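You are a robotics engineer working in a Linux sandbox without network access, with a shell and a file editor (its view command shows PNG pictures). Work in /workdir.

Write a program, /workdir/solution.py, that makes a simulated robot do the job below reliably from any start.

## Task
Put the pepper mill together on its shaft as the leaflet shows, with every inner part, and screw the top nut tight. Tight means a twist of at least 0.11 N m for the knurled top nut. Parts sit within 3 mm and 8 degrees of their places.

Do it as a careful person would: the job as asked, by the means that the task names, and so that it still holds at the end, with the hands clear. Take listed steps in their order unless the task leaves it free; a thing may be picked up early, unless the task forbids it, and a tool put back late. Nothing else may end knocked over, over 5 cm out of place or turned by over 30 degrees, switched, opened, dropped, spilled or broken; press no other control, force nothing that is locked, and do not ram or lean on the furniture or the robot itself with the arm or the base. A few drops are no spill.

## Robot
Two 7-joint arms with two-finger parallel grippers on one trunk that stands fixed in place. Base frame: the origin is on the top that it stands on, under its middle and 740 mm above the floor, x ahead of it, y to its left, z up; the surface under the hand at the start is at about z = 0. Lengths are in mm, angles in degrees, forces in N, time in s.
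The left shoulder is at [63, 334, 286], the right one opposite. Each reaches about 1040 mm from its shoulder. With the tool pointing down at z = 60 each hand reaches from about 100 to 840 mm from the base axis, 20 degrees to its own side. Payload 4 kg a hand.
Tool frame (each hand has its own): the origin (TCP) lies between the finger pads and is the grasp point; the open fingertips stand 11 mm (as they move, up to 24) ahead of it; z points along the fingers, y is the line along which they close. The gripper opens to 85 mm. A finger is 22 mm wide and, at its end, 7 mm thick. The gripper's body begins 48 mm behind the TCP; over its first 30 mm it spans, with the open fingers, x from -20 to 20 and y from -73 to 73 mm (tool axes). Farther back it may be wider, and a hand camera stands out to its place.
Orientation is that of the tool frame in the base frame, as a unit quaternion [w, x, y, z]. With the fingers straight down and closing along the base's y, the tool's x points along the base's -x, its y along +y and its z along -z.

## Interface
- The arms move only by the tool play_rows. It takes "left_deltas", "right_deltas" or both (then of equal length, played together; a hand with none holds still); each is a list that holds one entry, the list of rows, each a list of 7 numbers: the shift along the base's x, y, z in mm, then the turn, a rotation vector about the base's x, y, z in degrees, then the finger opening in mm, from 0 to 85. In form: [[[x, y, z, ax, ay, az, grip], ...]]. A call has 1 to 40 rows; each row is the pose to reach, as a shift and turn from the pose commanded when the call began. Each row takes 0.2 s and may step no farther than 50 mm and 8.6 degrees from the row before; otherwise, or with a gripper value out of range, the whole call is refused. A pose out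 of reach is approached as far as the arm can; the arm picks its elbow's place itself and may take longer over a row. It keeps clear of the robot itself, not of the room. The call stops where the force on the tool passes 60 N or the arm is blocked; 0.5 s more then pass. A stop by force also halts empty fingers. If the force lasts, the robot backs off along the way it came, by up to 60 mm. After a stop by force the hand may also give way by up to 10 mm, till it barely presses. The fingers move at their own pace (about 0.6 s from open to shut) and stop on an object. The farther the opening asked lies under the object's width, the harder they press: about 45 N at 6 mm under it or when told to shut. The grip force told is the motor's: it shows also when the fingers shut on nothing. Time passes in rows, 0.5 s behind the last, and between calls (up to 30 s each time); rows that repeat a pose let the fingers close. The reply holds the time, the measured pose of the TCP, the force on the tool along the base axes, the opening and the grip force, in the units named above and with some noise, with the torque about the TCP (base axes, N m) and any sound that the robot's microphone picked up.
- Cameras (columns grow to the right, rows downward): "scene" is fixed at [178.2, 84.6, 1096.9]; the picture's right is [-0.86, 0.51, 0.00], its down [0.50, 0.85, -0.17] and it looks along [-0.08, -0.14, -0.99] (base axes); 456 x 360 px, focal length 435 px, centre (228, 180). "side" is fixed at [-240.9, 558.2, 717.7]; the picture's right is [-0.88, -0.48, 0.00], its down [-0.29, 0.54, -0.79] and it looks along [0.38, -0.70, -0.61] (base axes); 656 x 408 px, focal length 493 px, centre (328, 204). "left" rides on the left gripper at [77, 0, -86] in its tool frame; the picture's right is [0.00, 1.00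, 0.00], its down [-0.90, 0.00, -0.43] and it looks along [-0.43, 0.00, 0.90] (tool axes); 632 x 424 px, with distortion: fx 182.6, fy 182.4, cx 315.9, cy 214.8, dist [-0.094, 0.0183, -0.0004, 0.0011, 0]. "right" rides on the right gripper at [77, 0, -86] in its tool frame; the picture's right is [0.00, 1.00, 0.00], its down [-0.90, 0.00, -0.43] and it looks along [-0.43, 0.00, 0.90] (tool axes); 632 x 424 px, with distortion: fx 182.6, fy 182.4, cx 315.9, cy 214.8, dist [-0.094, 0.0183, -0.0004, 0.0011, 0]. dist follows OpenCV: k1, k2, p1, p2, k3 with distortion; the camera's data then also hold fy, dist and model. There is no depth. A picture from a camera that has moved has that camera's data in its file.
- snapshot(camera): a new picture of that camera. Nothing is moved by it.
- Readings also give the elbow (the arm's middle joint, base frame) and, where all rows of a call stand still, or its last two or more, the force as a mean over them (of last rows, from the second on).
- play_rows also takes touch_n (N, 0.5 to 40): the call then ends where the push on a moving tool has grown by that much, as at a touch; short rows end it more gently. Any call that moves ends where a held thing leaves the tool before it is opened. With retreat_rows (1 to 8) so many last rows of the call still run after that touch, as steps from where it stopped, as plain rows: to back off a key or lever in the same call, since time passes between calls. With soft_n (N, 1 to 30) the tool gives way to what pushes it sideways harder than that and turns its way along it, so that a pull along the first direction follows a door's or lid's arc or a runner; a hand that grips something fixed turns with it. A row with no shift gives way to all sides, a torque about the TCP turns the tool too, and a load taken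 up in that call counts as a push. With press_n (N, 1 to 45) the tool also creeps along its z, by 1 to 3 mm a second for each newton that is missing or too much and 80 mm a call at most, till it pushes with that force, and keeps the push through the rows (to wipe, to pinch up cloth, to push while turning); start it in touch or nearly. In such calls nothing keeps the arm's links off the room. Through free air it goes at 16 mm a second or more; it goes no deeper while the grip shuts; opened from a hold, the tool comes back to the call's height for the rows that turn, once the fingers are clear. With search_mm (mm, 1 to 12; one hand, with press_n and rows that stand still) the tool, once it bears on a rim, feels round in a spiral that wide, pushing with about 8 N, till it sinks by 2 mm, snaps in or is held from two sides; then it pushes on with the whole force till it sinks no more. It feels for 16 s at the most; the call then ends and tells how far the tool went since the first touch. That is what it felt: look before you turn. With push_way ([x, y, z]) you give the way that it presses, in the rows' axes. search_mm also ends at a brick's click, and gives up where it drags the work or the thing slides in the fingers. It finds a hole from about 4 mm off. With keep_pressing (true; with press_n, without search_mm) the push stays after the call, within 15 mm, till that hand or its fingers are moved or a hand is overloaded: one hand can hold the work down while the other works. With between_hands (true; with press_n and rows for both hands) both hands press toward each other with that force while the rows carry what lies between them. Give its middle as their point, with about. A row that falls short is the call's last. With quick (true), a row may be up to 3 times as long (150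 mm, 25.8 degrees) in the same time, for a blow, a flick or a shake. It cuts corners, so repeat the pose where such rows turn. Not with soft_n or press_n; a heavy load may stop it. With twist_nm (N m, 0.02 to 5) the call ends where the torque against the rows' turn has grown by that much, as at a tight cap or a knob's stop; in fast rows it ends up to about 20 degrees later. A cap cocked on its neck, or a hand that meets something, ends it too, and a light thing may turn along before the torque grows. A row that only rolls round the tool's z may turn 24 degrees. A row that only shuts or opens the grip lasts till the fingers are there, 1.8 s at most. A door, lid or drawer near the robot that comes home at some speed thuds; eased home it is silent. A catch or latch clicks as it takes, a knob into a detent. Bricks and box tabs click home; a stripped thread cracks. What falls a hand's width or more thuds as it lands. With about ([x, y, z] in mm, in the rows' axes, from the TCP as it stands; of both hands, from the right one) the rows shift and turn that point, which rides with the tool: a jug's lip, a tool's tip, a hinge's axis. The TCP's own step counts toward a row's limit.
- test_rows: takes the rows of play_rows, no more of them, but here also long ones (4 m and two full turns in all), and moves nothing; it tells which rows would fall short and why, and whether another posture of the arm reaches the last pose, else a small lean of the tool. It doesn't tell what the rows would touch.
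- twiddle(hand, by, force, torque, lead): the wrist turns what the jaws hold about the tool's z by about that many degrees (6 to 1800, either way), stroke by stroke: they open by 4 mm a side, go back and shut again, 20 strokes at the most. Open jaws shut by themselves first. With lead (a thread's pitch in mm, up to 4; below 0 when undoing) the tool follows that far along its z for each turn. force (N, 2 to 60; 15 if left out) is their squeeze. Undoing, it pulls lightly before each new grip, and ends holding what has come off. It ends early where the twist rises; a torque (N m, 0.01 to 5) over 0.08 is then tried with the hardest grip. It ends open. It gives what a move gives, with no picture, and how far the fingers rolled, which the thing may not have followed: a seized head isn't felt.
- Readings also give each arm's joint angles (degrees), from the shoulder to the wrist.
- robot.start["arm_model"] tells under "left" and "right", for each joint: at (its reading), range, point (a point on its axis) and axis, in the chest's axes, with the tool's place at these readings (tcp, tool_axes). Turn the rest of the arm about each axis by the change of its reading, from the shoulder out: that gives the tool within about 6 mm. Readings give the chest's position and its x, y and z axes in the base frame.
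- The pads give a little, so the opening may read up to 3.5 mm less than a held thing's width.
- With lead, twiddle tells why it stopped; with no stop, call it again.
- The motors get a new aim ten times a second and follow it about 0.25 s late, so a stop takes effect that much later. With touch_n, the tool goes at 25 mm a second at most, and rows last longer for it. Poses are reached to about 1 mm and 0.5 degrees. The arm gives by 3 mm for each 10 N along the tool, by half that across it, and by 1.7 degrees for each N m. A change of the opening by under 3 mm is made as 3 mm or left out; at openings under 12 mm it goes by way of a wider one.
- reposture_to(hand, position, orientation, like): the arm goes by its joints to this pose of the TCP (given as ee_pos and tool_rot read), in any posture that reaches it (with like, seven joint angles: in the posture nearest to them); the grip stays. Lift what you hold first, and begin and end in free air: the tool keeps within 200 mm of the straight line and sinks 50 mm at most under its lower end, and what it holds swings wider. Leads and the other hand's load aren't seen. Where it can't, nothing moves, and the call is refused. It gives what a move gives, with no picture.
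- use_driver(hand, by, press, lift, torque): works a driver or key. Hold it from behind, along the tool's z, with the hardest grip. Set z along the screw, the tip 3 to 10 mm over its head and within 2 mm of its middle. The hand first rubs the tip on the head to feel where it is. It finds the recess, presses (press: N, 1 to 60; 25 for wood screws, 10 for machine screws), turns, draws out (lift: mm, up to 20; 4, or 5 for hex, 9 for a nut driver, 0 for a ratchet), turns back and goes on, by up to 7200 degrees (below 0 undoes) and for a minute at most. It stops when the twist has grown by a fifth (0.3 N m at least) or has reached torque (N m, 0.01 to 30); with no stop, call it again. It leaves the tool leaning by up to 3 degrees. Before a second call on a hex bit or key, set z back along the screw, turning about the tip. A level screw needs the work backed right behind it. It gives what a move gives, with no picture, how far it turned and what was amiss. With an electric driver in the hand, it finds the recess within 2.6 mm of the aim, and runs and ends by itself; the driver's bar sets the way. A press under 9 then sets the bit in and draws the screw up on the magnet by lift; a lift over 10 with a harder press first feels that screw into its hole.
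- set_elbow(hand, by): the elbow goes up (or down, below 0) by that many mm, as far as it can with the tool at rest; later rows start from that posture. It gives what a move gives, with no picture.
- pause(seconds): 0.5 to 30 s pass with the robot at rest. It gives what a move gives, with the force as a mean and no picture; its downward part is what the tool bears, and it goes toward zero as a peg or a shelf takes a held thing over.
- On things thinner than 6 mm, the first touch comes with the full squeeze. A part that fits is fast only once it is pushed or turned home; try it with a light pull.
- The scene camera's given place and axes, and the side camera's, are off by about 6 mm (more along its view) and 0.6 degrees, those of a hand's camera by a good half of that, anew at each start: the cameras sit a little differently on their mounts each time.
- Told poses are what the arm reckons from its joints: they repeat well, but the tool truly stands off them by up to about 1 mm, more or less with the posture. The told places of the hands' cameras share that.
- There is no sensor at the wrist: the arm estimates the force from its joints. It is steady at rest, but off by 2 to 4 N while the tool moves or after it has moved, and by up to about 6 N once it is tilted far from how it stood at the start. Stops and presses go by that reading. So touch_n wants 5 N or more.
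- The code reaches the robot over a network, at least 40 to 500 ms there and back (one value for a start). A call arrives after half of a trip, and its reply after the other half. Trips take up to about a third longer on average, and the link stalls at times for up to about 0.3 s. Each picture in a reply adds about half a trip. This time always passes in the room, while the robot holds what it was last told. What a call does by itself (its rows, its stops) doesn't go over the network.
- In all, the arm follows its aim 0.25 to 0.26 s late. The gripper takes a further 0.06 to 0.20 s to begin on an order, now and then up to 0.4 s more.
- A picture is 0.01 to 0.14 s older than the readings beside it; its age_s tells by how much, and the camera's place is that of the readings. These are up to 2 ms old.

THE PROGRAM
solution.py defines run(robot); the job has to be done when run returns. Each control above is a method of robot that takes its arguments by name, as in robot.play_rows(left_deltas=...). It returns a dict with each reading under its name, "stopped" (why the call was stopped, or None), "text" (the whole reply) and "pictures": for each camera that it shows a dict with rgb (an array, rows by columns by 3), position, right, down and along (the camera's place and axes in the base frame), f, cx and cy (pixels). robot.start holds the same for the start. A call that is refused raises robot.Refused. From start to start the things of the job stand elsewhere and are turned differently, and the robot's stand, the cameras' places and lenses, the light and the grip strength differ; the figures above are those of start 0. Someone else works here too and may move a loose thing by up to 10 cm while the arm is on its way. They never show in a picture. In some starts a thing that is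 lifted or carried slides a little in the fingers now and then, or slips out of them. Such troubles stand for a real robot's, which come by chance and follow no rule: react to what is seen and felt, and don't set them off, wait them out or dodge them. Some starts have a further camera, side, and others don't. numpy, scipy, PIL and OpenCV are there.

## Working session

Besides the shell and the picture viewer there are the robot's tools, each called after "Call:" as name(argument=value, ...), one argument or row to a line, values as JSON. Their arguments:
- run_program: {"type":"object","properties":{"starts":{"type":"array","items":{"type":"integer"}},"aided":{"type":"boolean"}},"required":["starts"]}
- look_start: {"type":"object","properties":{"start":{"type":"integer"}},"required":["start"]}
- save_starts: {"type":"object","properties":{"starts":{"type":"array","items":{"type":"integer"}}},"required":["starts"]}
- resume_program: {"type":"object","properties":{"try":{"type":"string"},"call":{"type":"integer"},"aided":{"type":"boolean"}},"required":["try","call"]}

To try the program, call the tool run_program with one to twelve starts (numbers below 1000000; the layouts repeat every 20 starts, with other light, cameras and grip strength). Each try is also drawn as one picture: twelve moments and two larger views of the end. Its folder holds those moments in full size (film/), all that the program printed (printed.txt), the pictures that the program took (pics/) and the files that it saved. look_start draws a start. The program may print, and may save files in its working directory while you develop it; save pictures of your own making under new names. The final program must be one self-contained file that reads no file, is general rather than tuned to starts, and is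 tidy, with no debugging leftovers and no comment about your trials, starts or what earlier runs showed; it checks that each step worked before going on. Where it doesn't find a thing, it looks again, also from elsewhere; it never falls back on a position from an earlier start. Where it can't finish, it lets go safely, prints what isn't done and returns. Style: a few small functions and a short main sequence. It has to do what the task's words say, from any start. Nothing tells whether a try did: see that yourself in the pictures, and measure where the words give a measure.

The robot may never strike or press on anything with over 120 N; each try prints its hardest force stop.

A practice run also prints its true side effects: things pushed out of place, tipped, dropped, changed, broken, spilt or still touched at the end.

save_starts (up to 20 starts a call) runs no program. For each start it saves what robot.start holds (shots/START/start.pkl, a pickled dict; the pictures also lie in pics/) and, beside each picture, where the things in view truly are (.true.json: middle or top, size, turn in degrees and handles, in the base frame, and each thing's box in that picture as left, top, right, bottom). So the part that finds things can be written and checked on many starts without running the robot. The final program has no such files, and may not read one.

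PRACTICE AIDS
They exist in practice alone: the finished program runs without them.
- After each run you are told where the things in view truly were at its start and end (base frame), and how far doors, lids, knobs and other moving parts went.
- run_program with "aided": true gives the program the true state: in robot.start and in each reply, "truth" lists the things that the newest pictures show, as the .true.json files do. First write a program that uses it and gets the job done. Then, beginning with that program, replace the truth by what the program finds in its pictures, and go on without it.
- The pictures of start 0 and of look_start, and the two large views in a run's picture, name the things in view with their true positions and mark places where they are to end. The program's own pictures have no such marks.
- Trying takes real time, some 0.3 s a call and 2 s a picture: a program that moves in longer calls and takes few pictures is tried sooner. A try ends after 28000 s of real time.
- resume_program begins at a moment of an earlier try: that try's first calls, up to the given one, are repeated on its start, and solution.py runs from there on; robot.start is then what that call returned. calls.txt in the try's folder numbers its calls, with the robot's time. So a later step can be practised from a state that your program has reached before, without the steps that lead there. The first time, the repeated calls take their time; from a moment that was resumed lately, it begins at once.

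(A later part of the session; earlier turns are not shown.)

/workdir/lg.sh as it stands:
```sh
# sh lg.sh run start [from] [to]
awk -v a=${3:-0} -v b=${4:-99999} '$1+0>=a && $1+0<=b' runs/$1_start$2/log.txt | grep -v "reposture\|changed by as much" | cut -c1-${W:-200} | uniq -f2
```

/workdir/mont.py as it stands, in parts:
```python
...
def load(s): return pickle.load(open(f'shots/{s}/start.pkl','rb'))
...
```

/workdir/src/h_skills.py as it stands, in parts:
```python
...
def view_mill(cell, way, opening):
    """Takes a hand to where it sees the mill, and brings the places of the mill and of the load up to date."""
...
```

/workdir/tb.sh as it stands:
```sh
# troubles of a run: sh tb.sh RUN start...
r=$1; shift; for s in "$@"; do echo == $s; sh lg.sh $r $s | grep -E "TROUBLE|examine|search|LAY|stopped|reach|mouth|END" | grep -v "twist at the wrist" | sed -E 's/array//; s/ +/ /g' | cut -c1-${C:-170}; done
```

Call:
run_program(
  starts=[53,58,40,43,44,45,46,50],
  aided=true,
)

```text
start 53: the program ran to its end; ended at 1567 s after 602 calls; force stops 0; side effects: none; picture: runs/034_start53/film.png
truly, at the start (base frame, mm): pepper mill foot middle [323.0, -95.0, 80.0], turned -57.0 degrees; grinding cone middle [151.0, 35.0, 8.0], turned -175.0 degrees; grinding ring middle [292.0, 38.0, 9.0], turned -46.0 degrees; mill spring middle [347.0, 118.0, 9.0], turned 142.0 degrees; mill body middle [169.0, -93.0, 46.0], turned 125.0 degrees; maple collar middle [160.0, 329.0, 5.0], turned 86.0 degrees; guide bush middle [156.0, 101.0, 9.0], turned 98.0 degrees; drive disc middle [370.0, 176.0, 5.0], turned 121.0 degrees; mill head middle [168.0, 240.0, 20.0], turned 123.0 degrees; brass collet middle [200.0, -182.0, 4.0], turned 46.0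 degrees; knurled top nut middle [67.0, -251.0, 9.0], turned -49.0 degrees; leaflet middle [517.0, 12.0, 133.0], turned -93.0 degrees
truly, at the end (base frame, mm): pepper mill foot middle [326.0, -99.0, 80.0], turned -65.0 degrees; grinding cone middle [326.0, -99.0, 18.0], turned -155.0 degrees; grinding ring middle [326.0, -99.0, 19.0], turned -42.0 degrees; mill spring middle [326.0, -99.0, 35.0], turned 133.0 degrees; mill body middle [326.0, -98.0, 64.0], turned 150.0 degrees; maple collar middle [327.0, -98.0, 99.0], turned 120.0 degrees; guide bush middle [327.0, -99.0, 109.0], turned -46.0 degrees; drive disc middle [326.0, -99.0, 122.0], turned 114.0 degrees; mill head middle [327.0, -99.0, 124.0], turned 65.0 degrees; brass collet middle [326.0, -99.0, 148.0], turned 53.0 degrees; knurled top nut middle [326.0, -99.0, 161.0], turned -124.0 degrees; walnut spindle middle [260.0, 655.0, 57.0], turned 90.0 degrees; walnut spindle middle [260.0, 605.0, 57.0], turned 90.0 degrees; walnut spindle middle [260.0, 555.0, 57.0], turned 90.0 degrees; padauk handle middle [210.0, -690.0, 40.0], turned 90.0 degrees; acorn finial middle [70.0, 645.0, 12.0], turned 90.0 degrees
Trouble: stopped in row 3 (left hand): the held thing left the tool; the commanded pose is now the measured one
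Trouble: the guide bush slipped out of the fingers
Trouble: the guide bush slipped out of the fingers
Trouble: stopped in row 3 (left hand): the held thing left the tool; the commanded pose is now the measured one
The mill is together and its top nut is tight.

start 58: the program ran to its end; ended at 1163 s after 490 calls; force stops 0; side effects: none; picture: runs/034_start58/film.png
truly, at the start (base frame, mm): pepper mill foot middle [265.0, 93.0, 80.0], turned 82.0 degrees; grinding cone middle [183.0, 147.0, 8.0], turned 149.0 degrees; grinding ring middle [195.0, 20.0, 9.0], turned -147.0 degrees; mill spring middle [237.0, 159.0, 9.0], turned -163.0 degrees; mill body middle [127.0, -62.0, 46.0], turned 135.0 degrees; maple collar middle [96.0, 192.0, 5.0], turned 153.0 degrees; guide bush middle [176.0, -279.0, 9.0], turned 117.0 degrees; drive disc middle [415.0, 246.0, 5.0], turned -41.0 degrees; mill head middle [227.0, 373.0, 20.0], turned -98.0 degrees; brass collet middle [298.0, -61.0, 4.0], turned -167.0 degrees; knurled top nut middle [108.0, -234.0, 9.0], turned 0.0 degrees; leaflet middle [476.0, -109.0, 133.0], turned -78.0 degrees
truly, at the end (base frame, mm): pepper mill foot middle [271.0, 93.0, 80.0], turned 69.0 degrees; grinding cone middle [271.0, 93.0, 18.0], turned 70.0 degrees; grinding ring middle [271.0, 92.0, 19.0], turned -179.0 degrees; mill body middle [271.0, 93.0, 64.0], turned 79.0 degrees; maple collar middle [271.0, 93.0, 99.0], turned 142.0 degrees; guide bush middle [271.0, 93.0, 109.0], turned 94.0 degrees; drive disc middle [271.0, 93.0, 122.0], turned -112.0 degrees; mill head middle [271.0, 93.0, 124.0], turned -102.0 degrees; knurled top nut middle [271.0, 93.0, 161.0], turned -50.0 degrees; walnut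 spindle middle [260.0, 605.0, 57.0], turned 90.0 degrees; walnut spindle middle [260.0, 655.0, 57.0], turned 90.0 degrees; walnut spindle middle [260.0, 555.0, 57.0], turned 90.0 degrees; walnut spindle middle [260.0, 705.0, 57.0], turned 90.0 degrees; padauk handle middle [210.0, -690.0, 40.0], turned 90.0 degrees; acorn finial middle [140.0, 645.0, 12.0], turned 90.0 degrees; acorn finial middle [70.0, 645.0, 12.0], turned 90.0 degrees
Trouble: stopped in row 3 (right hand): the held thing left the tool; the commanded pose is now the measured one
The mill is together and its top nut is tight.

start 40: the program ran to its end; ended at 1253 s after 560 calls; force stops 0; side effects: none; picture: runs/034_start40/film.png
truly, at the start (base frame, mm): pepper mill foot middle [243.0, -260.0, 80.0], turned -90.0 degrees; grinding cone middle [107.0, 21.0, 8.0], turned 156.0 degrees; grinding ring middle [193.0, -100.0, 9.0], turned -100.0 degrees; mill body middle [222.0, -375.0, 46.0], turned 61.0 degrees; maple collar middle [154.0, 308.0, 5.0], turned -35.0 degrees; guide bush middle [106.0, -116.0, 9.0], turned -85.0 degrees; drive disc middle [274.0, 3.0, 5.0], turned 84.0 degrees; mill head middle [86.0, 164.0, 20.0], turned -23.0 degrees; brass collet middle [152.0, -41.0, 4.0], turned -122.0 degrees; knurled top nut middle [270.0, -123.0, 9.0], turned 84.0 degrees; leaflet middle [459.0, -81.0, 133.0], turned -84.0 degrees; blackwood handle middle [300.0, -790.0, 40.0], turned 90.0 degrees
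truly, at the end (base frame, mm): pepper mill foot middle [245.0, -269.0, 80.0], turned 161.0 degrees; grinding cone middle [245.0, -268.0, 18.0], turned 160.0 degrees; grinding ring middle [245.0, -269.0, 19.0], turned -19.0 degrees; mill body middle [245.0, -269.0, 64.0], turned 76.0 degrees; maple collar middle [246.0, -269.0, 99.0], turned -68.0 degrees; guide bush middle [245.0, -269.0, 109.0], turned -27.0 degrees; drive disc middle [245.0, -269.0, 123.0], turned 71.0 degrees; mill head middle [245.0, -269.0, 124.0], turned 50.0 degrees; brass collet middle [245.0, -269.0, 148.0], turned -157.0 degrees; knurled top nut middle [245.0, -269.0, 161.0], turned 9.0 degrees; acorn finial middle [140.0, 545.0, 12.0], turned 90.0 degrees; padauk handle middle [210.0, -790.0, 40.0], turned 90.0 degrees; acorn finial middle [140.0, 490.0, 12.0], turned 90.0 degrees; walnut spindle middle [260.0, 455.0, 57.0], turned 90.0 degrees; drilled spindle block middle [260.0, 530.0, 10.0], turned -90.0 degrees
Trouble: the grinding cone is not between the fingers
Trouble: the collar slipped out of the fingers
Trouble: stopped in row 1 (left hand): the held thing left the tool; the commanded pose is now the measured one
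The mill is together and its top nut is tight.

start 43: the program ran to its end; ended at 1294 s after 556 calls; force stops 0; side effects: none; picture: runs/034_start43/film.png
truly, at the start (base frame, mm): pepper mill foot middle [308.0, -213.0, 80.0], turned -57.0 degrees; grinding cone middle [247.0, 93.0, 8.0], turned 99.0 degrees; grinding ring middle [48.0, 187.0, 9.0], turned -152.0 degrees; mill spring middle [94.0, 246.0, 9.0], turned 153.0 degrees; mill body middle [198.0, -133.0, 46.0], turned 170.0 degrees; maple collar middle [153.0, 358.0, 5.0], turned 148.0 degrees; guide bush middle [281.0, -290.0, 9.0], turned -8.0 degrees; drive disc middle [309.0, -85.0, 5.0], turned 24.0 degrees; mill head middle [94.0, -16.0, 20.0], turned -26.0 degrees; brass collet middle [134.0, -282.0, 4.0], turned -128.0 degrees; knurled top nut middle [81.0, -163.0, 9.0], turned 60.0 degrees; leaflet middle [486.0, -48.0, 133.0], turned -97.0 degrees; blackwood handle middle [300.0, -690.0, 40.0], turned 90.0 degrees; padauk handle middle [210.0, -690.0, 40.0], turned 90.0 degrees; purpleheart handle middle [300.0, -780.0, 40.0], turned 90.0 degrees
truly, at the end (base frame, mm): pepper mill foot middle [307.0, -219.0, 80.0], turned -71.0 degrees; grinding cone middle [307.0, -219.0, 18.0], turned -161.0 degrees; grinding ring middle [307.0, -219.0, 19.0], turned -156.0 degrees; mill body middle [307.0, -219.0, 64.0], turned 165.0 degrees; maple collar middle [308.0, -219.0, 99.0], turned -170.0 degrees; guide bush middle [307.0, -219.0, 109.0], turned -13.0 degrees; drive disc middle [307.0, -219.0, 122.0], turned 18.0 degrees; mill head middle [307.0, -219.0, 124.0], turned -67.0 degrees; brass collet middle [307.0, -220.0, 148.0], turned -117.0 degrees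; knurled top nut middle [307.0, -219.0, 161.0], turned 171.0 degrees; walnut spindle middle [260.0, 555.0, 57.0], turned 90.0 degrees; padauk handle middle [210.0, -690.0, 40.0], turned 90.0 degrees; boxwood handle middle [210.0, -780.0, 40.0], turned 90.0 degrees; drilled spindle block middle [260.0, 630.0, 10.0], turned -90.0 degrees; blackwood handle middle [300.0, -690.0, 40.0], turned 90.0 degrees
Trouble: the grinding ring slipped out of the fingers
Trouble: the collar is not between the fingers
Trouble: the collar slipped out of the fingers
The mill is together and its top nut is tight.

start 44: the program ran to its end; ended at 1708 s after 687 calls; force stops 0; side effects: mill cup on the floor; picture: runs/034_start44/film.png
truly, at the start (base frame, mm): pepper mill foot middle [254.0, -192.0, 80.0], turned 162.0 degrees; grinding cone middle [113.0, 49.0, 8.0], turned -36.0 degrees; grinding ring middle [333.0, -320.0, 9.0], turned 136.0 degrees; mill spring middle [274.0, 369.0, 9.0], turned -81.0 degrees; mill body middle [236.0, -86.0, 46.0], turned -117.0 degrees; maple collar middle [293.0, 38.0, 5.0], turned -116.0 degrees; guide bush middle [131.0, -129.0, 9.0], turned 47.0 degrees; drive disc middle [141.0, 306.0, 5.0], turned 44.0 degrees; mill head middle [94.0, 175.0, 20.0], turned -92.0 degrees; brass collet middle [181.0, -14.0, 4.0], turned 110.0 degrees; knurled top nut middle [320.0, -172.0, 9.0], turned 19.0 degrees; leaflet middle [467.0, -61.0, 133.0], turned -90.0 degrees; blackwood handle middle [300.0, -690.0, 40.0], turned 90.0 degrees; padauk handle middle [210.0, -690.0, 40.0], turned 90.0 degrees; purpleheart handle middle [300.0, -780.0, 40.0], turned 90.0 degrees
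truly, at the end (base frame, mm): pepper mill foot middle [256.0, -199.0, 80.0], turned 15.0 degrees; grinding cone middle [256.0, -199.0, 18.0], turned -75.0 degrees; grinding ring middle [257.0, -199.0, 19.0], turned 163.0 degrees; mill spring middle [256.0, -198.0, 35.0], turned 75.0 degrees; mill body middle [257.0, -199.0, 64.0], turned -132.0 degrees; maple collar middle [257.0, -200.0, 99.0], turned -146.0 degrees; guide bush middle [257.0, -199.0, 110.0], turned 76.0 degrees; mill head middle [257.0, -199.0, 124.0], turned -152.0 degrees; brass collet middle [330.0, 1541.0, -729.0], turned -86.0 degrees; knurled top nut middle [320.0, -172.0, 9.0], turned 19.0 degrees; walnut spindle middle [260.0, 605.0, 57.0], turned 90.0 degrees; walnut spindle middle [260.0, 655.0, 57.0], turned 90.0 degrees; walnut spindle middle [260.0, 555.0, 57.0], turned 90.0 degrees; walnut spindle middle [260.0, 705.0, 57.0], turned 90.0 degrees; padauk handle middle [210.0, -690.0, 40.0], turned 90.0 degrees; acorn finial middle [140.0, 645.0, 12.0], turned 90.0 degrees
Trouble: stopped in row 3 (left hand): the held thing left the tool; the commanded pose is now the measured one
Trouble: the collet is gone from its place
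Trouble: the collet slipped out of the fingers
Trouble: the collet slipped out of the fingers
Trouble: the collet slipped out of the fingers
Trouble: not found: collet
Trouble: not found: collet
Trouble: not found: collet
Not done: fitting the collet, screwing the top nut tight

start 45: the program ran to its end; ended at 1073 s after 442 calls; force stops 0; side effects: none; picture: runs/034_start45/film.png
truly, at the start (base frame, mm): pepper mill foot middle [220.0, 263.0, 80.0], turned 19.0 degrees; grinding cone middle [319.0, 77.0, 8.0], turned 29.0 degrees; grinding ring middle [14.0, 159.0, 9.0], turned -140.0 degrees; mill spring middle [207.0, 143.0, 9.0], turned -178.0 degrees; mill body middle [310.0, -276.0, 46.0], turned 112.0 degrees; maple collar middle [140.0, 132.0, 5.0], turned 97.0 degrees; guide bush middle [263.0, -29.0, 9.0], turned -65.0 degrees; drive disc middle [120.0, 217.0, 5.0], turned 36.0 degrees; mill head middle [203.0, 352.0, 20.0], turned -178.0 degrees; brass collet middle [271.0, 42.0, 4.0], turned 106.0 degrees; knurled top nut middle [45.0, -70.0, 9.0], turned -142.0 degrees; leaflet middle [487.0, 18.0, 133.0], turned -99.0 degrees; walnut spindle middle [260.0, 555.0, 57.0], turned 90.0 degrees; walnut spindle middle [260.0, 605.0, 57.0], turned 90.0 degrees; walnut spindle middle [260.0, 655.0, 57.0], turned 90.0 degrees; drilled spindle block middle [260.0, 630.0, 10.0], turned -90.0 degrees
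truly, at the end (base frame, mm): pepper mill foot middle [223.0, 273.0, 80.0], turned 8.0 degrees; grinding cone middle [223.0, 273.0, 18.0], turned -82.0 degrees; grinding ring middle [223.0, 273.0, 19.0], turned 173.0 degrees; mill spring middle [223.0, 272.0, 35.0], turned 165.0 degrees; mill body middle [223.0, 273.0, 64.0], turned -150.0 degrees; maple collar middle [223.0, 273.0, 99.0], turned 105.0 degrees; guide bush middle [223.0, 273.0, 109.0], turned 3.0 degrees; drive disc middle [223.0, 273.0, 122.0], turned 98.0 degrees; mill head middle [223.0, 273.0, 124.0], turned 101.0 degrees; brass collet middle [223.0, 273.0, 148.0], turned 159.0 degrees; knurled top nut middle [223.0, 273.0, 161.0], turned 111.0 degrees; walnut spindle middle [260.0, 605.0, 57.0], turned 90.0 degrees; walnut spindle middle [260.0, 555.0, 57.0], turned 90.0 degrees; padauk handle middle [210.0, -690.0, 40.0], turned 90.0 degrees; acorn finial middle [140.0, 645.0, 12.0], turned 90.0 degrees; acorn finial middle [70.0, 645.0, 12.0], turned 90.0 degrees
The mill is together and its top nut is tight.

start 46: the program ran to its end; ended at 1183 s after 483 calls; force stops 0; side effects: none; picture: runs/034_start46/film.png
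truly, at the start (base frame, mm): pepper mill foot middle [278.0, 43.0, 80.0], turned 63.0 degrees; grinding cone middle [204.0, -48.0, 8.0], turned 4.0 degrees; grinding ring middle [281.0, -53.0, 9.0], turned 162.0 degrees; mill body middle [91.0, -61.0, 46.0], turned 16.0 degrees; maple collar middle [174.0, -142.0, 5.0], turned 102.0 degrees; guide bush middle [287.0, -249.0, 9.0], turned -130.0 degrees; drive disc middle [39.0, 130.0, 5.0], turned -14.0 degrees; mill head middle [189.0, 353.0, 20.0], turned -144.0 degrees; brass collet middle [89.0, -196.0, 4.0], turned -57.0 degrees; knurled top nut middle [283.0, -153.0, 9.0], turned -42.0 degrees; leaflet middle [468.0, 34.0, 133.0], turned -96.0 degrees
truly, at the end (base frame, mm): pepper mill foot middle [280.0, 40.0, 80.0], turned 53.0 degrees; grinding cone middle [280.0, 40.0, 18.0], turned -37.0 degrees; grinding ring middle [280.0, 40.0, 19.0], turned 159.0 degrees; mill body middle [280.0, 39.0, 64.0], turned -9.0 degrees; maple collar middle [280.0, 39.0, 99.0], turned 152.0 degrees; guide bush middle [280.0, 39.0, 109.0], turned -127.0 degrees; drive disc middle [280.0, 40.0, 122.0], turned -127.0 degrees; mill head middle [280.0, 39.0, 124.0], turned 46.0 degrees; brass collet middle [280.0, 39.0, 148.0], turned -49.0 degrees; knurled top nut middle [280.0, 40.0, 161.0], turned -96.0 degrees; walnut spindle middle [260.0, 605.0, 57.0], turned 90.0 degrees; walnut spindle middle [260.0, 655.0, 57.0], turned 90.0 degrees; walnut spindle middle [260.0, 555.0, 57.0], turned 90.0 degrees; walnut spindle middle [260.0, 705.0, 57.0], turned 90.0 degrees; padauk handle middle [210.0, -690.0, 40.0], turned 90.0 degrees; boxwood handle middle [210.0, -780.0, 40.0], turned 90.0 degrees
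Trouble: the collar is not between the fingers
The mill is together and its top nut is tight.

start 50: the program ran to its end; ended at 1421 s after 601 calls; force stops 0; side effects: none; picture: runs/034_start50/film.png
truly, at the start (base frame, mm): pepper mill foot middle [216.0, 270.0, 80.0], turned 69.0 degrees; grinding cone middle [187.0, -28.0, 8.0], turned 107.0 degrees; grinding ring middle [192.0, -256.0, 9.0], turned -60.0 degrees; mill spring middle [210.0, -72.0, 9.0], turned 78.0 degrees; mill body middle [296.0, -207.0, 46.0], turned 108.0 degrees; maple collar middle [80.0, 204.0, 5.0], turned -34.0 degrees; guide bush middle [161.0, -85.0, 9.0], turned -164.0 degrees; drive disc middle [218.0, 76.0, 5.0], turned 44.0 degrees; mill head middle [140.0, 50.0, 20.0], turned 154.0 degrees; brass collet middle [341.0, -69.0, 4.0], turned -11.0 degrees; knurled top nut middle [172.0, -137.0, 9.0], turned -64.0 degrees; leaflet middle [494.0, -43.0, 133.0], turned -86.0 degrees
truly, at the end (base frame, mm): pepper mill foot middle [220.0, 279.0, 80.0], turned 65.0 degrees; grinding cone middle [220.0, 279.0, 18.0], turned -26.0 degrees; grinding ring middle [220.0, 279.0, 19.0], turned 19.0 degrees; mill spring middle [220.0, 280.0, 35.0], turned 116.0 degrees; mill body middle [220.0, 279.0, 64.0], turned 87.0 degrees; maple collar middle [220.0, 279.0, 99.0], turned 29.0 degrees; guide bush middle [220.0, 279.0, 109.0], turned 130.0 degrees; drive disc middle [220.0, 279.0, 122.0], turned 65.0 degrees; mill head middle [220.0, 280.0, 124.0], turned 177.0 degrees; brass collet middle [220.0, 279.0, 148.0], turned -165.0 degrees; knurled top nut middle [220.0, 279.0, 161.0], turned -175.0 degrees; walnut spindle middle [260.0, 605.0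, 57.0], turned 90.0 degrees; walnut spindle middle [260.0, 655.0, 57.0], turned 90.0 degrees; walnut spindle middle [260.0, 555.0, 57.0], turned 90.0 degrees; acorn finial middle [140.0, 595.0, 12.0], turned 90.0 degrees; acorn finial middle [70.0, 595.0, 12.0], turned 90.0 degrees
Trouble: the grinding ring slipped out of the fingers
Trouble: the grinding ring slipped out of the fingers
Trouble: the collet slipped out of the fingers
The mill is together and its top nut is tight.
```

```bash
cd /workdir; C=160 sh tb.sh 034 53 58 40 43 46 50
```

```text
== 53
 476.0 c205 TROUBLE in feel_height : stopped in row 3 (left hand): the held thing left the tool; the commanded pose is now the measured one
 541.7 c233 TROUBLE in view_mill : the guide bush slipped out of the fingers
 541.7 c233 search ['guide bush'] [299.1 -14.5 187.5]
 564.9 c244 examine bush [319.8 -46.2 0. ] tilt 0 -> (([320.8, -48.8, 8.5]), 0, 0) q 1.84 [bush true [155. 103. 9.] z0 tilt 0 yaw 99 old]
 595.2 c258 TROUBLE in put_down : the guide bush slipped out of the fingers
 595.2 c258 search ['guide bush'] [247.4 0.1 185.6]
 618.5 c269 examine bush [364.5 9.6 17. ] tilt 180 -> (([363.5, 9. , 8.5]), 180, 0) q 1.36 [bush true [155. 103. 9.] z0 tilt 0 yaw 99 old]
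 665.5 c286 search ['guide bush'] [252.1 34. 18.4]
 701.7 c298 examine bush [251.9 33. 16. ] tilt 90 -> (([258.5, 28.1, 16. ]), 90, -30) q 3.05 [bush true [260. 28. 16.] z-6 tilt 90 yaw -120]
 747.9 c316 search ['guide bush'] [226.6 -3.3 4. ]
 775.2 c327 examine bush [227.4 -0.6 0. ] tilt 0 -> (([227.2, -1.2, 8.5]), 0, 0) q 2.07 [bush true [228. -1. 9.] z0 tilt 0 yaw -12]
 841.1 c359 TROUBLE in feel_height : stopped in row 3 (left hand): the held thing left the tool; the commanded pose is now the measured one
1566.5 c601 END cpu 58
== 58
 396.8 c184 TROUBLE in feel_height : stopped in row 3 (right hand): the held thing left the tool; the commanded pose is now the measured one
1162.0 c489 END cpu 39
== 40
 149.6 c55 TROUBLE in take : the grinding cone is not between the fingers
 149.6 c55 search ['grinding cone'] [106.1 20.6 0. ]
 191.6 c70 examine cone [76.1 61.5 0. ] tilt 0 -> (([77.2, 61.4, 8. ]), 0, 0) q 1.48 [cone true [77. 62. 8.] z0 tilt 0 yaw 154]
 227.0 c88 search ['grinding cone'] [199.7 29.8 0.2]
 270.3 c102 examine cone [199.8 29.5 0. ] tilt 0 -> (([200.1, 29.5, 8. ]), 0, 0) q 1.58 [cone true [200. 30. 8.] z0 tilt 0 yaw 170]
 593.4 c272 TROUBLE in view_mill : the collar slipped out of the fingers
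 593.4 c272 search ['collar'] [202.5 -9.2 204.4]
 614.2 c283 examine collar [213.7 7.3 0. ] tilt 0 -> (([214.3, 6.6, 5. ]), 0, 0) q -1.36 [collar true [213. 7. 5.] z0 tilt 0 yaw -4]
 727.4 c348 TROUBLE in feel_height : stopped in row 1 (left hand): the held thing left the tool; the commanded pose is now the measured one
1252.4 c559 END cpu 55
== 43
 213.1 c86 TROUBLE in take : the grinding ring slipped out of the fingers
 213.1 c86 search ['grinding ring'] [ 46.4 186.3 155.6]
 242.2 c101 examine ring [ 50.8 193.1 0. ] tilt 0 -> (([ 51.9, 192.9, 9. ]), 0, 0) q -0.09 [ring true [ 51. 193. 9.] z0 tilt 0 yaw -147]
 449.4 c214 TROUBLE in take : the collar is not between the fingers
 449.4 c214 search ['collar'] [153.1 358.7 0. ]
 499.7 c235 examine collar [139.3 261.3 0. ] tilt 0 -> (([139.8, 261.9, 5. ]), 0, 0) q -1.19 [collar true [140. 261. 5.] z0 tilt 0 yaw 147]
 531.9 c253 TROUBLE in put_down : the collar slipped out of the fingers
 531.9 c253 search ['collar'] [215.5 141.9 188.7]
 549.5 c264 examine collar [159.7 204.9 0. ] tilt 0 -> (([160.3, 205.1, 5. ]), 0, 0) q -1.57 [collar true [140. 261. 5.] z0 tilt 0 yaw 147 old]
1293.4 c555 END cpu 50
== 46
 431.9 c191 TROUBLE in take : the collar is not between the fingers
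 431.9 c191 search ['collar'] [ 174. -142.2 0. ]
 464.3 c206 examine collar [ 173.3 -201.7 0. ] tilt 0 -> (([ 173.8, -202.9, 5. ]), 0, 0) q -1.25 [collar true [ 173. -202. 5.] z0 tilt 0 yaw 101]
1182.1 c482 END cpu 41
== 50
 215.9 c87 TROUBLE in put_down : the grinding ring slipped out of the fingers
 215.9 c87 search ['grinding ring'] [ 248.9 -147.6 199. ]
 242.6 c99 examine ring [ 241.3 -197.5 0. ] tilt 0 -> (([ 241. , -197.8, 9. ]), 0, 0) q -0.97 [ring true [ 241. -197. 9.] z0 tilt 180 yaw 47]
 262.2 c109 TROUBLE in take : the grinding ring slipped out of the fingers
 262.2 c109 search ['grinding ring'] [ 223.8 -193. 148.1]
 310.0 c125 examine ring [ 250.3 -189.8 0. ] tilt 0 -> (([ 250.6, -189.5, 9. ]), 0, 0) q -0.27 [ring true [ 250. -189. 9.] z0 tilt 180 yaw 55]
 352.8 c141 search ['grinding ring'] [245.4 0.2 2.6]
 377.3 c152 examine ring [244.5 -1.1 0. ] tilt 0 -> (([244. , -1.2, 9. ]), 0, 0) q -0.34 [ring true [ 250. -189. 9.] z0 tilt 180 yaw 55 old]
 802.2 c387 TROUBLE in view_mill : the collet slipped out of the fingers
 802.2 c387 search ['collet'] [308.7 117.9 200.6]
 826.6 c398 examine collet [304.6 72.4 8. ] tilt 180 -> (([304.3, 72.5, 4. ]), 180, 0) q 1.01 [collet true [305. 73. 4.] z0 tilt 180 yaw 131]
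 875.8 c421 search ['collet'] [246.4 -3.3 18.2]
 916.3 c437 examine collet [251.9 -2.6 11. ] tilt 90 -> (([250.1, 1.2, 11. ]), 90, 104) q 2.26 [collet true [251. 2. 11.] z-1 tilt 90 yaw -165]
 968.9 c458 search ['collet'] [246.1 -1.5 5.4]
1009.3 c475 examine collet [246.4 -1.7 0. ] tilt 0 -> (([245.5, -1.8, 4. ]), 0, 0) q 0.09 [collet true [246. -1. 4.] z0 tilt 0 yaw -82]
1420.9 c600 END cpu 59
```

```bash
cd /workdir && sh lg.sh 034 44 | grep -E "take|TROUBLE|examine|search|grasp|in hand|sound|put" | sed -E 's/array//; s/ +/ /g' | cut -c1-160 | awk '$1>560' | head -60
```

```text
 576.9 c229 take bush left score 14 lean 0 at [ 131.4 -129.4 0. ] tilt 0 -> fit
 595.9 c240 grasp 32 reads 31.6 37.0 True
 599.1 c242 taken; offset [ 0.5 -0. 0. ]
 602.8 c245 in hand: slid -0.5 true-believed [0. 0. 0.8] [bush true [ 261. -163. 202.] z193 tilt 0 yaw 76]
 635.3 c259 TROUBLE in feel_height : stopped in row 3 (left hand): the held thing left the tool; the commanded pose is now the measured one
 659.8 c270 take disc left score 27 lean 45 at [141.3 306.8 0. ] tilt 0 -> put 0 flaw 3.9
 682.8 c282 grasp 30 reads 29.6 32.9 True
 702.2 c288 put down disc [215.5 60.4 0. ]
 702.2 c288 take disc left score 14 lean 0 at [215.5 60.4 0. ] tilt 0 -> fit
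 720.9 c299 grasp 30 reads 29.9 33.4 True
 724.5 c301 taken; offset [-0.1 -0. 0. ]
 728.6 c304 in hand: slid 1.1 true-believed [ 1.6 -0.6 -1.7] [disc true [ 249. -167. 199.] z194 tilt 0 yaw 16]
 767.0 c322 take head right score 16 lean 0 at [ 94. 175.7 0. ] tilt 0 -> fit
 804.0 c336 grasp 52 reads 53.2 41.4 True
 807.2 c338 taken; offset [0.8 0. 0. ]
 812.7 c341 in hand: slid 0.2 true-believed [-0.3 0.2 0.7] [head true [ 283. -213. 213.] z193 tilt 0 yaw -152]
 849.0 c358 take collet right score 15 lean 0 at [181.5 -14.3 0. ] tilt 0 -> fit
 860.8 c365 TROUBLE in follow : the collet is gone from its place
 860.8 c365 search ['collet'] [181.5 -14.8 0. ]
 903.8 c379 examine collet [149.6 -68.1 0. ] tilt 0 -> (([149.1, -68.4, 4. ]), 0, 0) q 0.76 [collet true [149. -68. 4.] z0 tilt 0 yaw 119]
 903.8 c379 take collet right score 15 lean 0 at [149.1 -68.4 0. ] tilt 0 -> fit
 925.2 c391 grasp 21 reads 21.2 41.9 True
 928.4 c393 taken; offset [ 0.7 -0. 0. ]
 930.0 c394 sound ['heard: thud']
 930.0 c394 TROUBLE in view_mill : the collet slipped out of the fingers
 930.0 c394 search ['collet'] [ 187.9 -101.7 191.6]
 970.8 c407 examine collet [ 191.7 -201.6 8. ] tilt 180 -> (([ 191.5, -200.1, 4. ]), 180, 0) q 0.47 [collet true [149. -68. 4.] z0 tilt 0 yaw 119 old]
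 970.8 c407 take collet left score 36 lean 30 at [ 191.5 -200.1 8. ] tilt 180 -> put -90 flaw 13.4
1002.5 c420 grasp 21 reads 21.9 41.6 True
1030.8 c431 put down collet [217.1 47.7 18.1]
1030.8 c431 search ['collet'] [217.1 47.7 18.1]
1082.8 c449 examine collet [208.8 30.9 8. ] tilt 180 -> (([207.6, 30.3, 4. ]), 180, 0) q 0.92 [collet true [149. -68. 4.] z0 tilt 0 yaw 119 old]
1082.8 c449 take collet right score 32 lean 30 at [207.6 30.3 8. ] tilt 180 -> put -90 flaw 13.4
1105.5 c461 grasp 21 reads 21.2 40.5 True
1108.3 c462 sound ['heard: thud']
1108.3 c462 TROUBLE in take : the collet slipped out of the fingers
1108.3 c462 search ['collet'] [226.7 60.1 195. ]
1137.2 c474 examine collet [225.9 62.7 8. ] tilt 180 -> (([225. , 62.5, 4. ]), 180, 0) q 0.58 [collet true [226. 63. 4.] z0 tilt 180 yaw 61]
1137.2 c474 take collet right score 30 lean 30 at [225. 62.5 8. ] tilt 180 -> put -90 flaw 13.4
1159.7 c486 grasp 21 reads 21.9 34.2 True
1171.1 c490 sound ['heard: thud']
1171.1 c490 TROUBLE in put_down : the collet slipped out of the fingers
1171.1 c490 search ['collet'] [411.5 299. 293.6]
1179.7 c491 sound ['heard: thud, thud']
1247.3 c522 examine collet [ 273.6 -187.1 11. ] tilt 90 -> None q 0.02 [collet true [226. 63. 4.] z0 tilt 180 yaw 61 old]
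1344.9 c560 TROUBLE in search : not found: collet
1344.9 c560 search ['collet'] [411.5 299. 293.6]
1502.8 c620 TROUBLE in search : not found: collet
1502.8 c620 search ['collet'] [411.5 299. 293.6]
1697.1 c685 TROUBLE in search : not found: collet
```

```bash
cd /workdir && for a in "53 465 500" "53 835 860" "58 388 420" "40 720 745" "46 410 433" "43 425 450" "40 125 150"; do echo "== $a"; sh lg.sh 034 $a | sed -E 's/array//; s/ +/ /g' | cut -c1-130; done; sed -n '200,207p' runs/034_start53/calls.txt | cut -c1-220
```

```text
== 53 465 500
 476.0 c205 TROUBLE in feel_height : stopped in row 3 (left hand): the held thing left the tool; the commanded pose is now the mea
 486.1 c210 follow foot moved [0.8 0. ] err [0. 1.8] q 2.54
== 53 835 860
 841.1 c359 TROUBLE in feel_height : stopped in row 3 (left hand): the held thing left the tool; the commanded pose is now the mea
 859.6 c365 follow foot moved [ 1.2 -1.4] err [0.3 1.6] q 2.93
== 58 388 420
 396.8 c184 TROUBLE in feel_height : stopped in row 3 (right hand): the held thing left the tool; the commanded pose is now the me
 406.1 c189 follow foot moved [0.9 0. ] err [ 0.7 -2.1] q 2.58
== 40 720 745
 727.4 c348 TROUBLE in feel_height : stopped in row 1 (left hand): the held thing left the tool; the commanded pose is now the mea
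 736.0 c353 follow foot moved [-0.5 -0.6] err [1.4 0.3] q 3.04
== 46 410 433
 413.3 c181 felt body 18.0 seat 18
 413.3 c181 checked body [body true [278. 42. 64.] z18 tilt 0 yaw 2 old] [foot true [278. 42. 80.] z0 tilt 0 yaw 64 old]
 413.3 c181 take collar left score 14 lean 0 at [ 174. -142. 0.] tilt 0 -> fit
 422.6 c186 follow collar moved [ 0.3 -0.2] err [ 0.3 -0.2] q 3.95
 425.6 c188 follow collar moved [-0.3 0. ] err [ 0. -0.2] q 3.19
 431.9 c191 grasp 51 reads 42.8 0.1 False
 431.9 c191 TROUBLE in take : the collar is not between the fingers
 431.9 c191 search ['collar'] [ 174. -142.2 0. ]
== 43 425 450
 425.9 c201 felt body 18.4 seat 18
 425.9 c201 checked body [body true [ 307. -213. 64.] z18 tilt 0 yaw 171 old] [foot true [ 307. -213. 80.] z0 tilt 0 yaw -67 old]
 425.9 c201 take collar right score 26 lean 30 at [152.5 358.2 0. ] tilt 0 -> put 0 flaw 3.9
 437.6 c206 follow collar moved [0.5 0.5] err [0.1 0.7] q 3.42
 440.3 c208 follow collar moved [0. 0.] err [13.1 97.7] unseen
 449.4 c214 grasp 51 reads 42.8 0.0 False
 449.4 c214 TROUBLE in take : the collar is not between the fingers
 449.4 c214 search ['collar'] [153.1 358.7 0. ]
== 40 125 150
 138.4 c47 follow cone moved [-2. -1.] err [-0.9 -0.4] q 2.69
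 140.9 c49 follow cone moved [0. 0.] err [ 29.1 -41.4] unseen
 149.6 c55 grasp 22 reads 14.4 0.1 False
 149.6 c55 TROUBLE in take : the grinding cone is not between the fingers
 149.6 c55 search ['grinding cone'] [106.1 20.6 0. ]
200 463.1 s play_rows
201 463.4 s snapshot
202 465.6 s play_rows
203 470.5 s play_rows
204 474.2 s play_rows
205 476.0 s play_rows
206 478.3 s play_rows
207 480.4 s play_rows
```

```bash
cd /workdir && for s in 53 58 40 43 44 45 46 50; do awk '/ take /{st=($0~/-> fit/)?"tofit":"toput"} /grasp .*True/{if(st=="tofit")st="carryfit"; else if(st=="toput")st="carryput"} /in hand|put down|TROUBLE/{st="other"} /reposture/{n[st]++} END{for(k in n)printf "%s:%d ",k,n[k]; print ""}' runs/034_start$s/log.txt; done; python3 - <<'E'
import pickle,glob,numpy as np
for f in sorted(glob.glob('/workdir/runs/034_start4[056]/v*view_mill.pkl'))[::4]:
    s=pickle.load(open(f,'rb'))['state']; a='left' if s['left_ee_pos'][1]<600 else 'right'; print(np.round(s[a+'_joint angles']).astype(int).tolist(),end=' ')
E
```

```text
other:9 :2 tofit:1 carryfit:1 
other:10 :3 toput:1 tofit:2 
other:11 :4 toput:2 tofit:2 
other:14 :4 toput:5 tofit:3 
other:44 :3 toput:1 tofit:2 carryput:5 
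other:10 :4 tofit:1 
other:12 :5 tofit:1 carryput:1 
other:21 :3 toput:1 tofit:3 carryput:8 
[81, 43, 18, 60, -12, 79, 10] [80, 42, 15, 60, -10, 79, -6] [74, 43, -2, 59, 2, 78, -46] [64, 44, -19, 58, 13, 80, 10] [79, 45, 9, 54, -7, 81, -56] [68, 64, -4, 123, 4, -71, 5] [81, 42, 15, 61, -10, 78, 22] [78, 43, 1, 45, -1, 92, -62] [81, 50, 11, 45, -9, 86, -118] [79, 45, 3, 54, -2, 81, -61] [28, -10, 1, 133, 0, 57, -132] [63, 19, 9, 100, -3, 62, 52] [41, 5, -12, 104, 1, 71, 7] [60, 9, 12, 112, -2, 59, 43] [46, 18, -17, 102, 6, 61, -6] [-6, 67, -10, 130, 96, -52, 17] 
```

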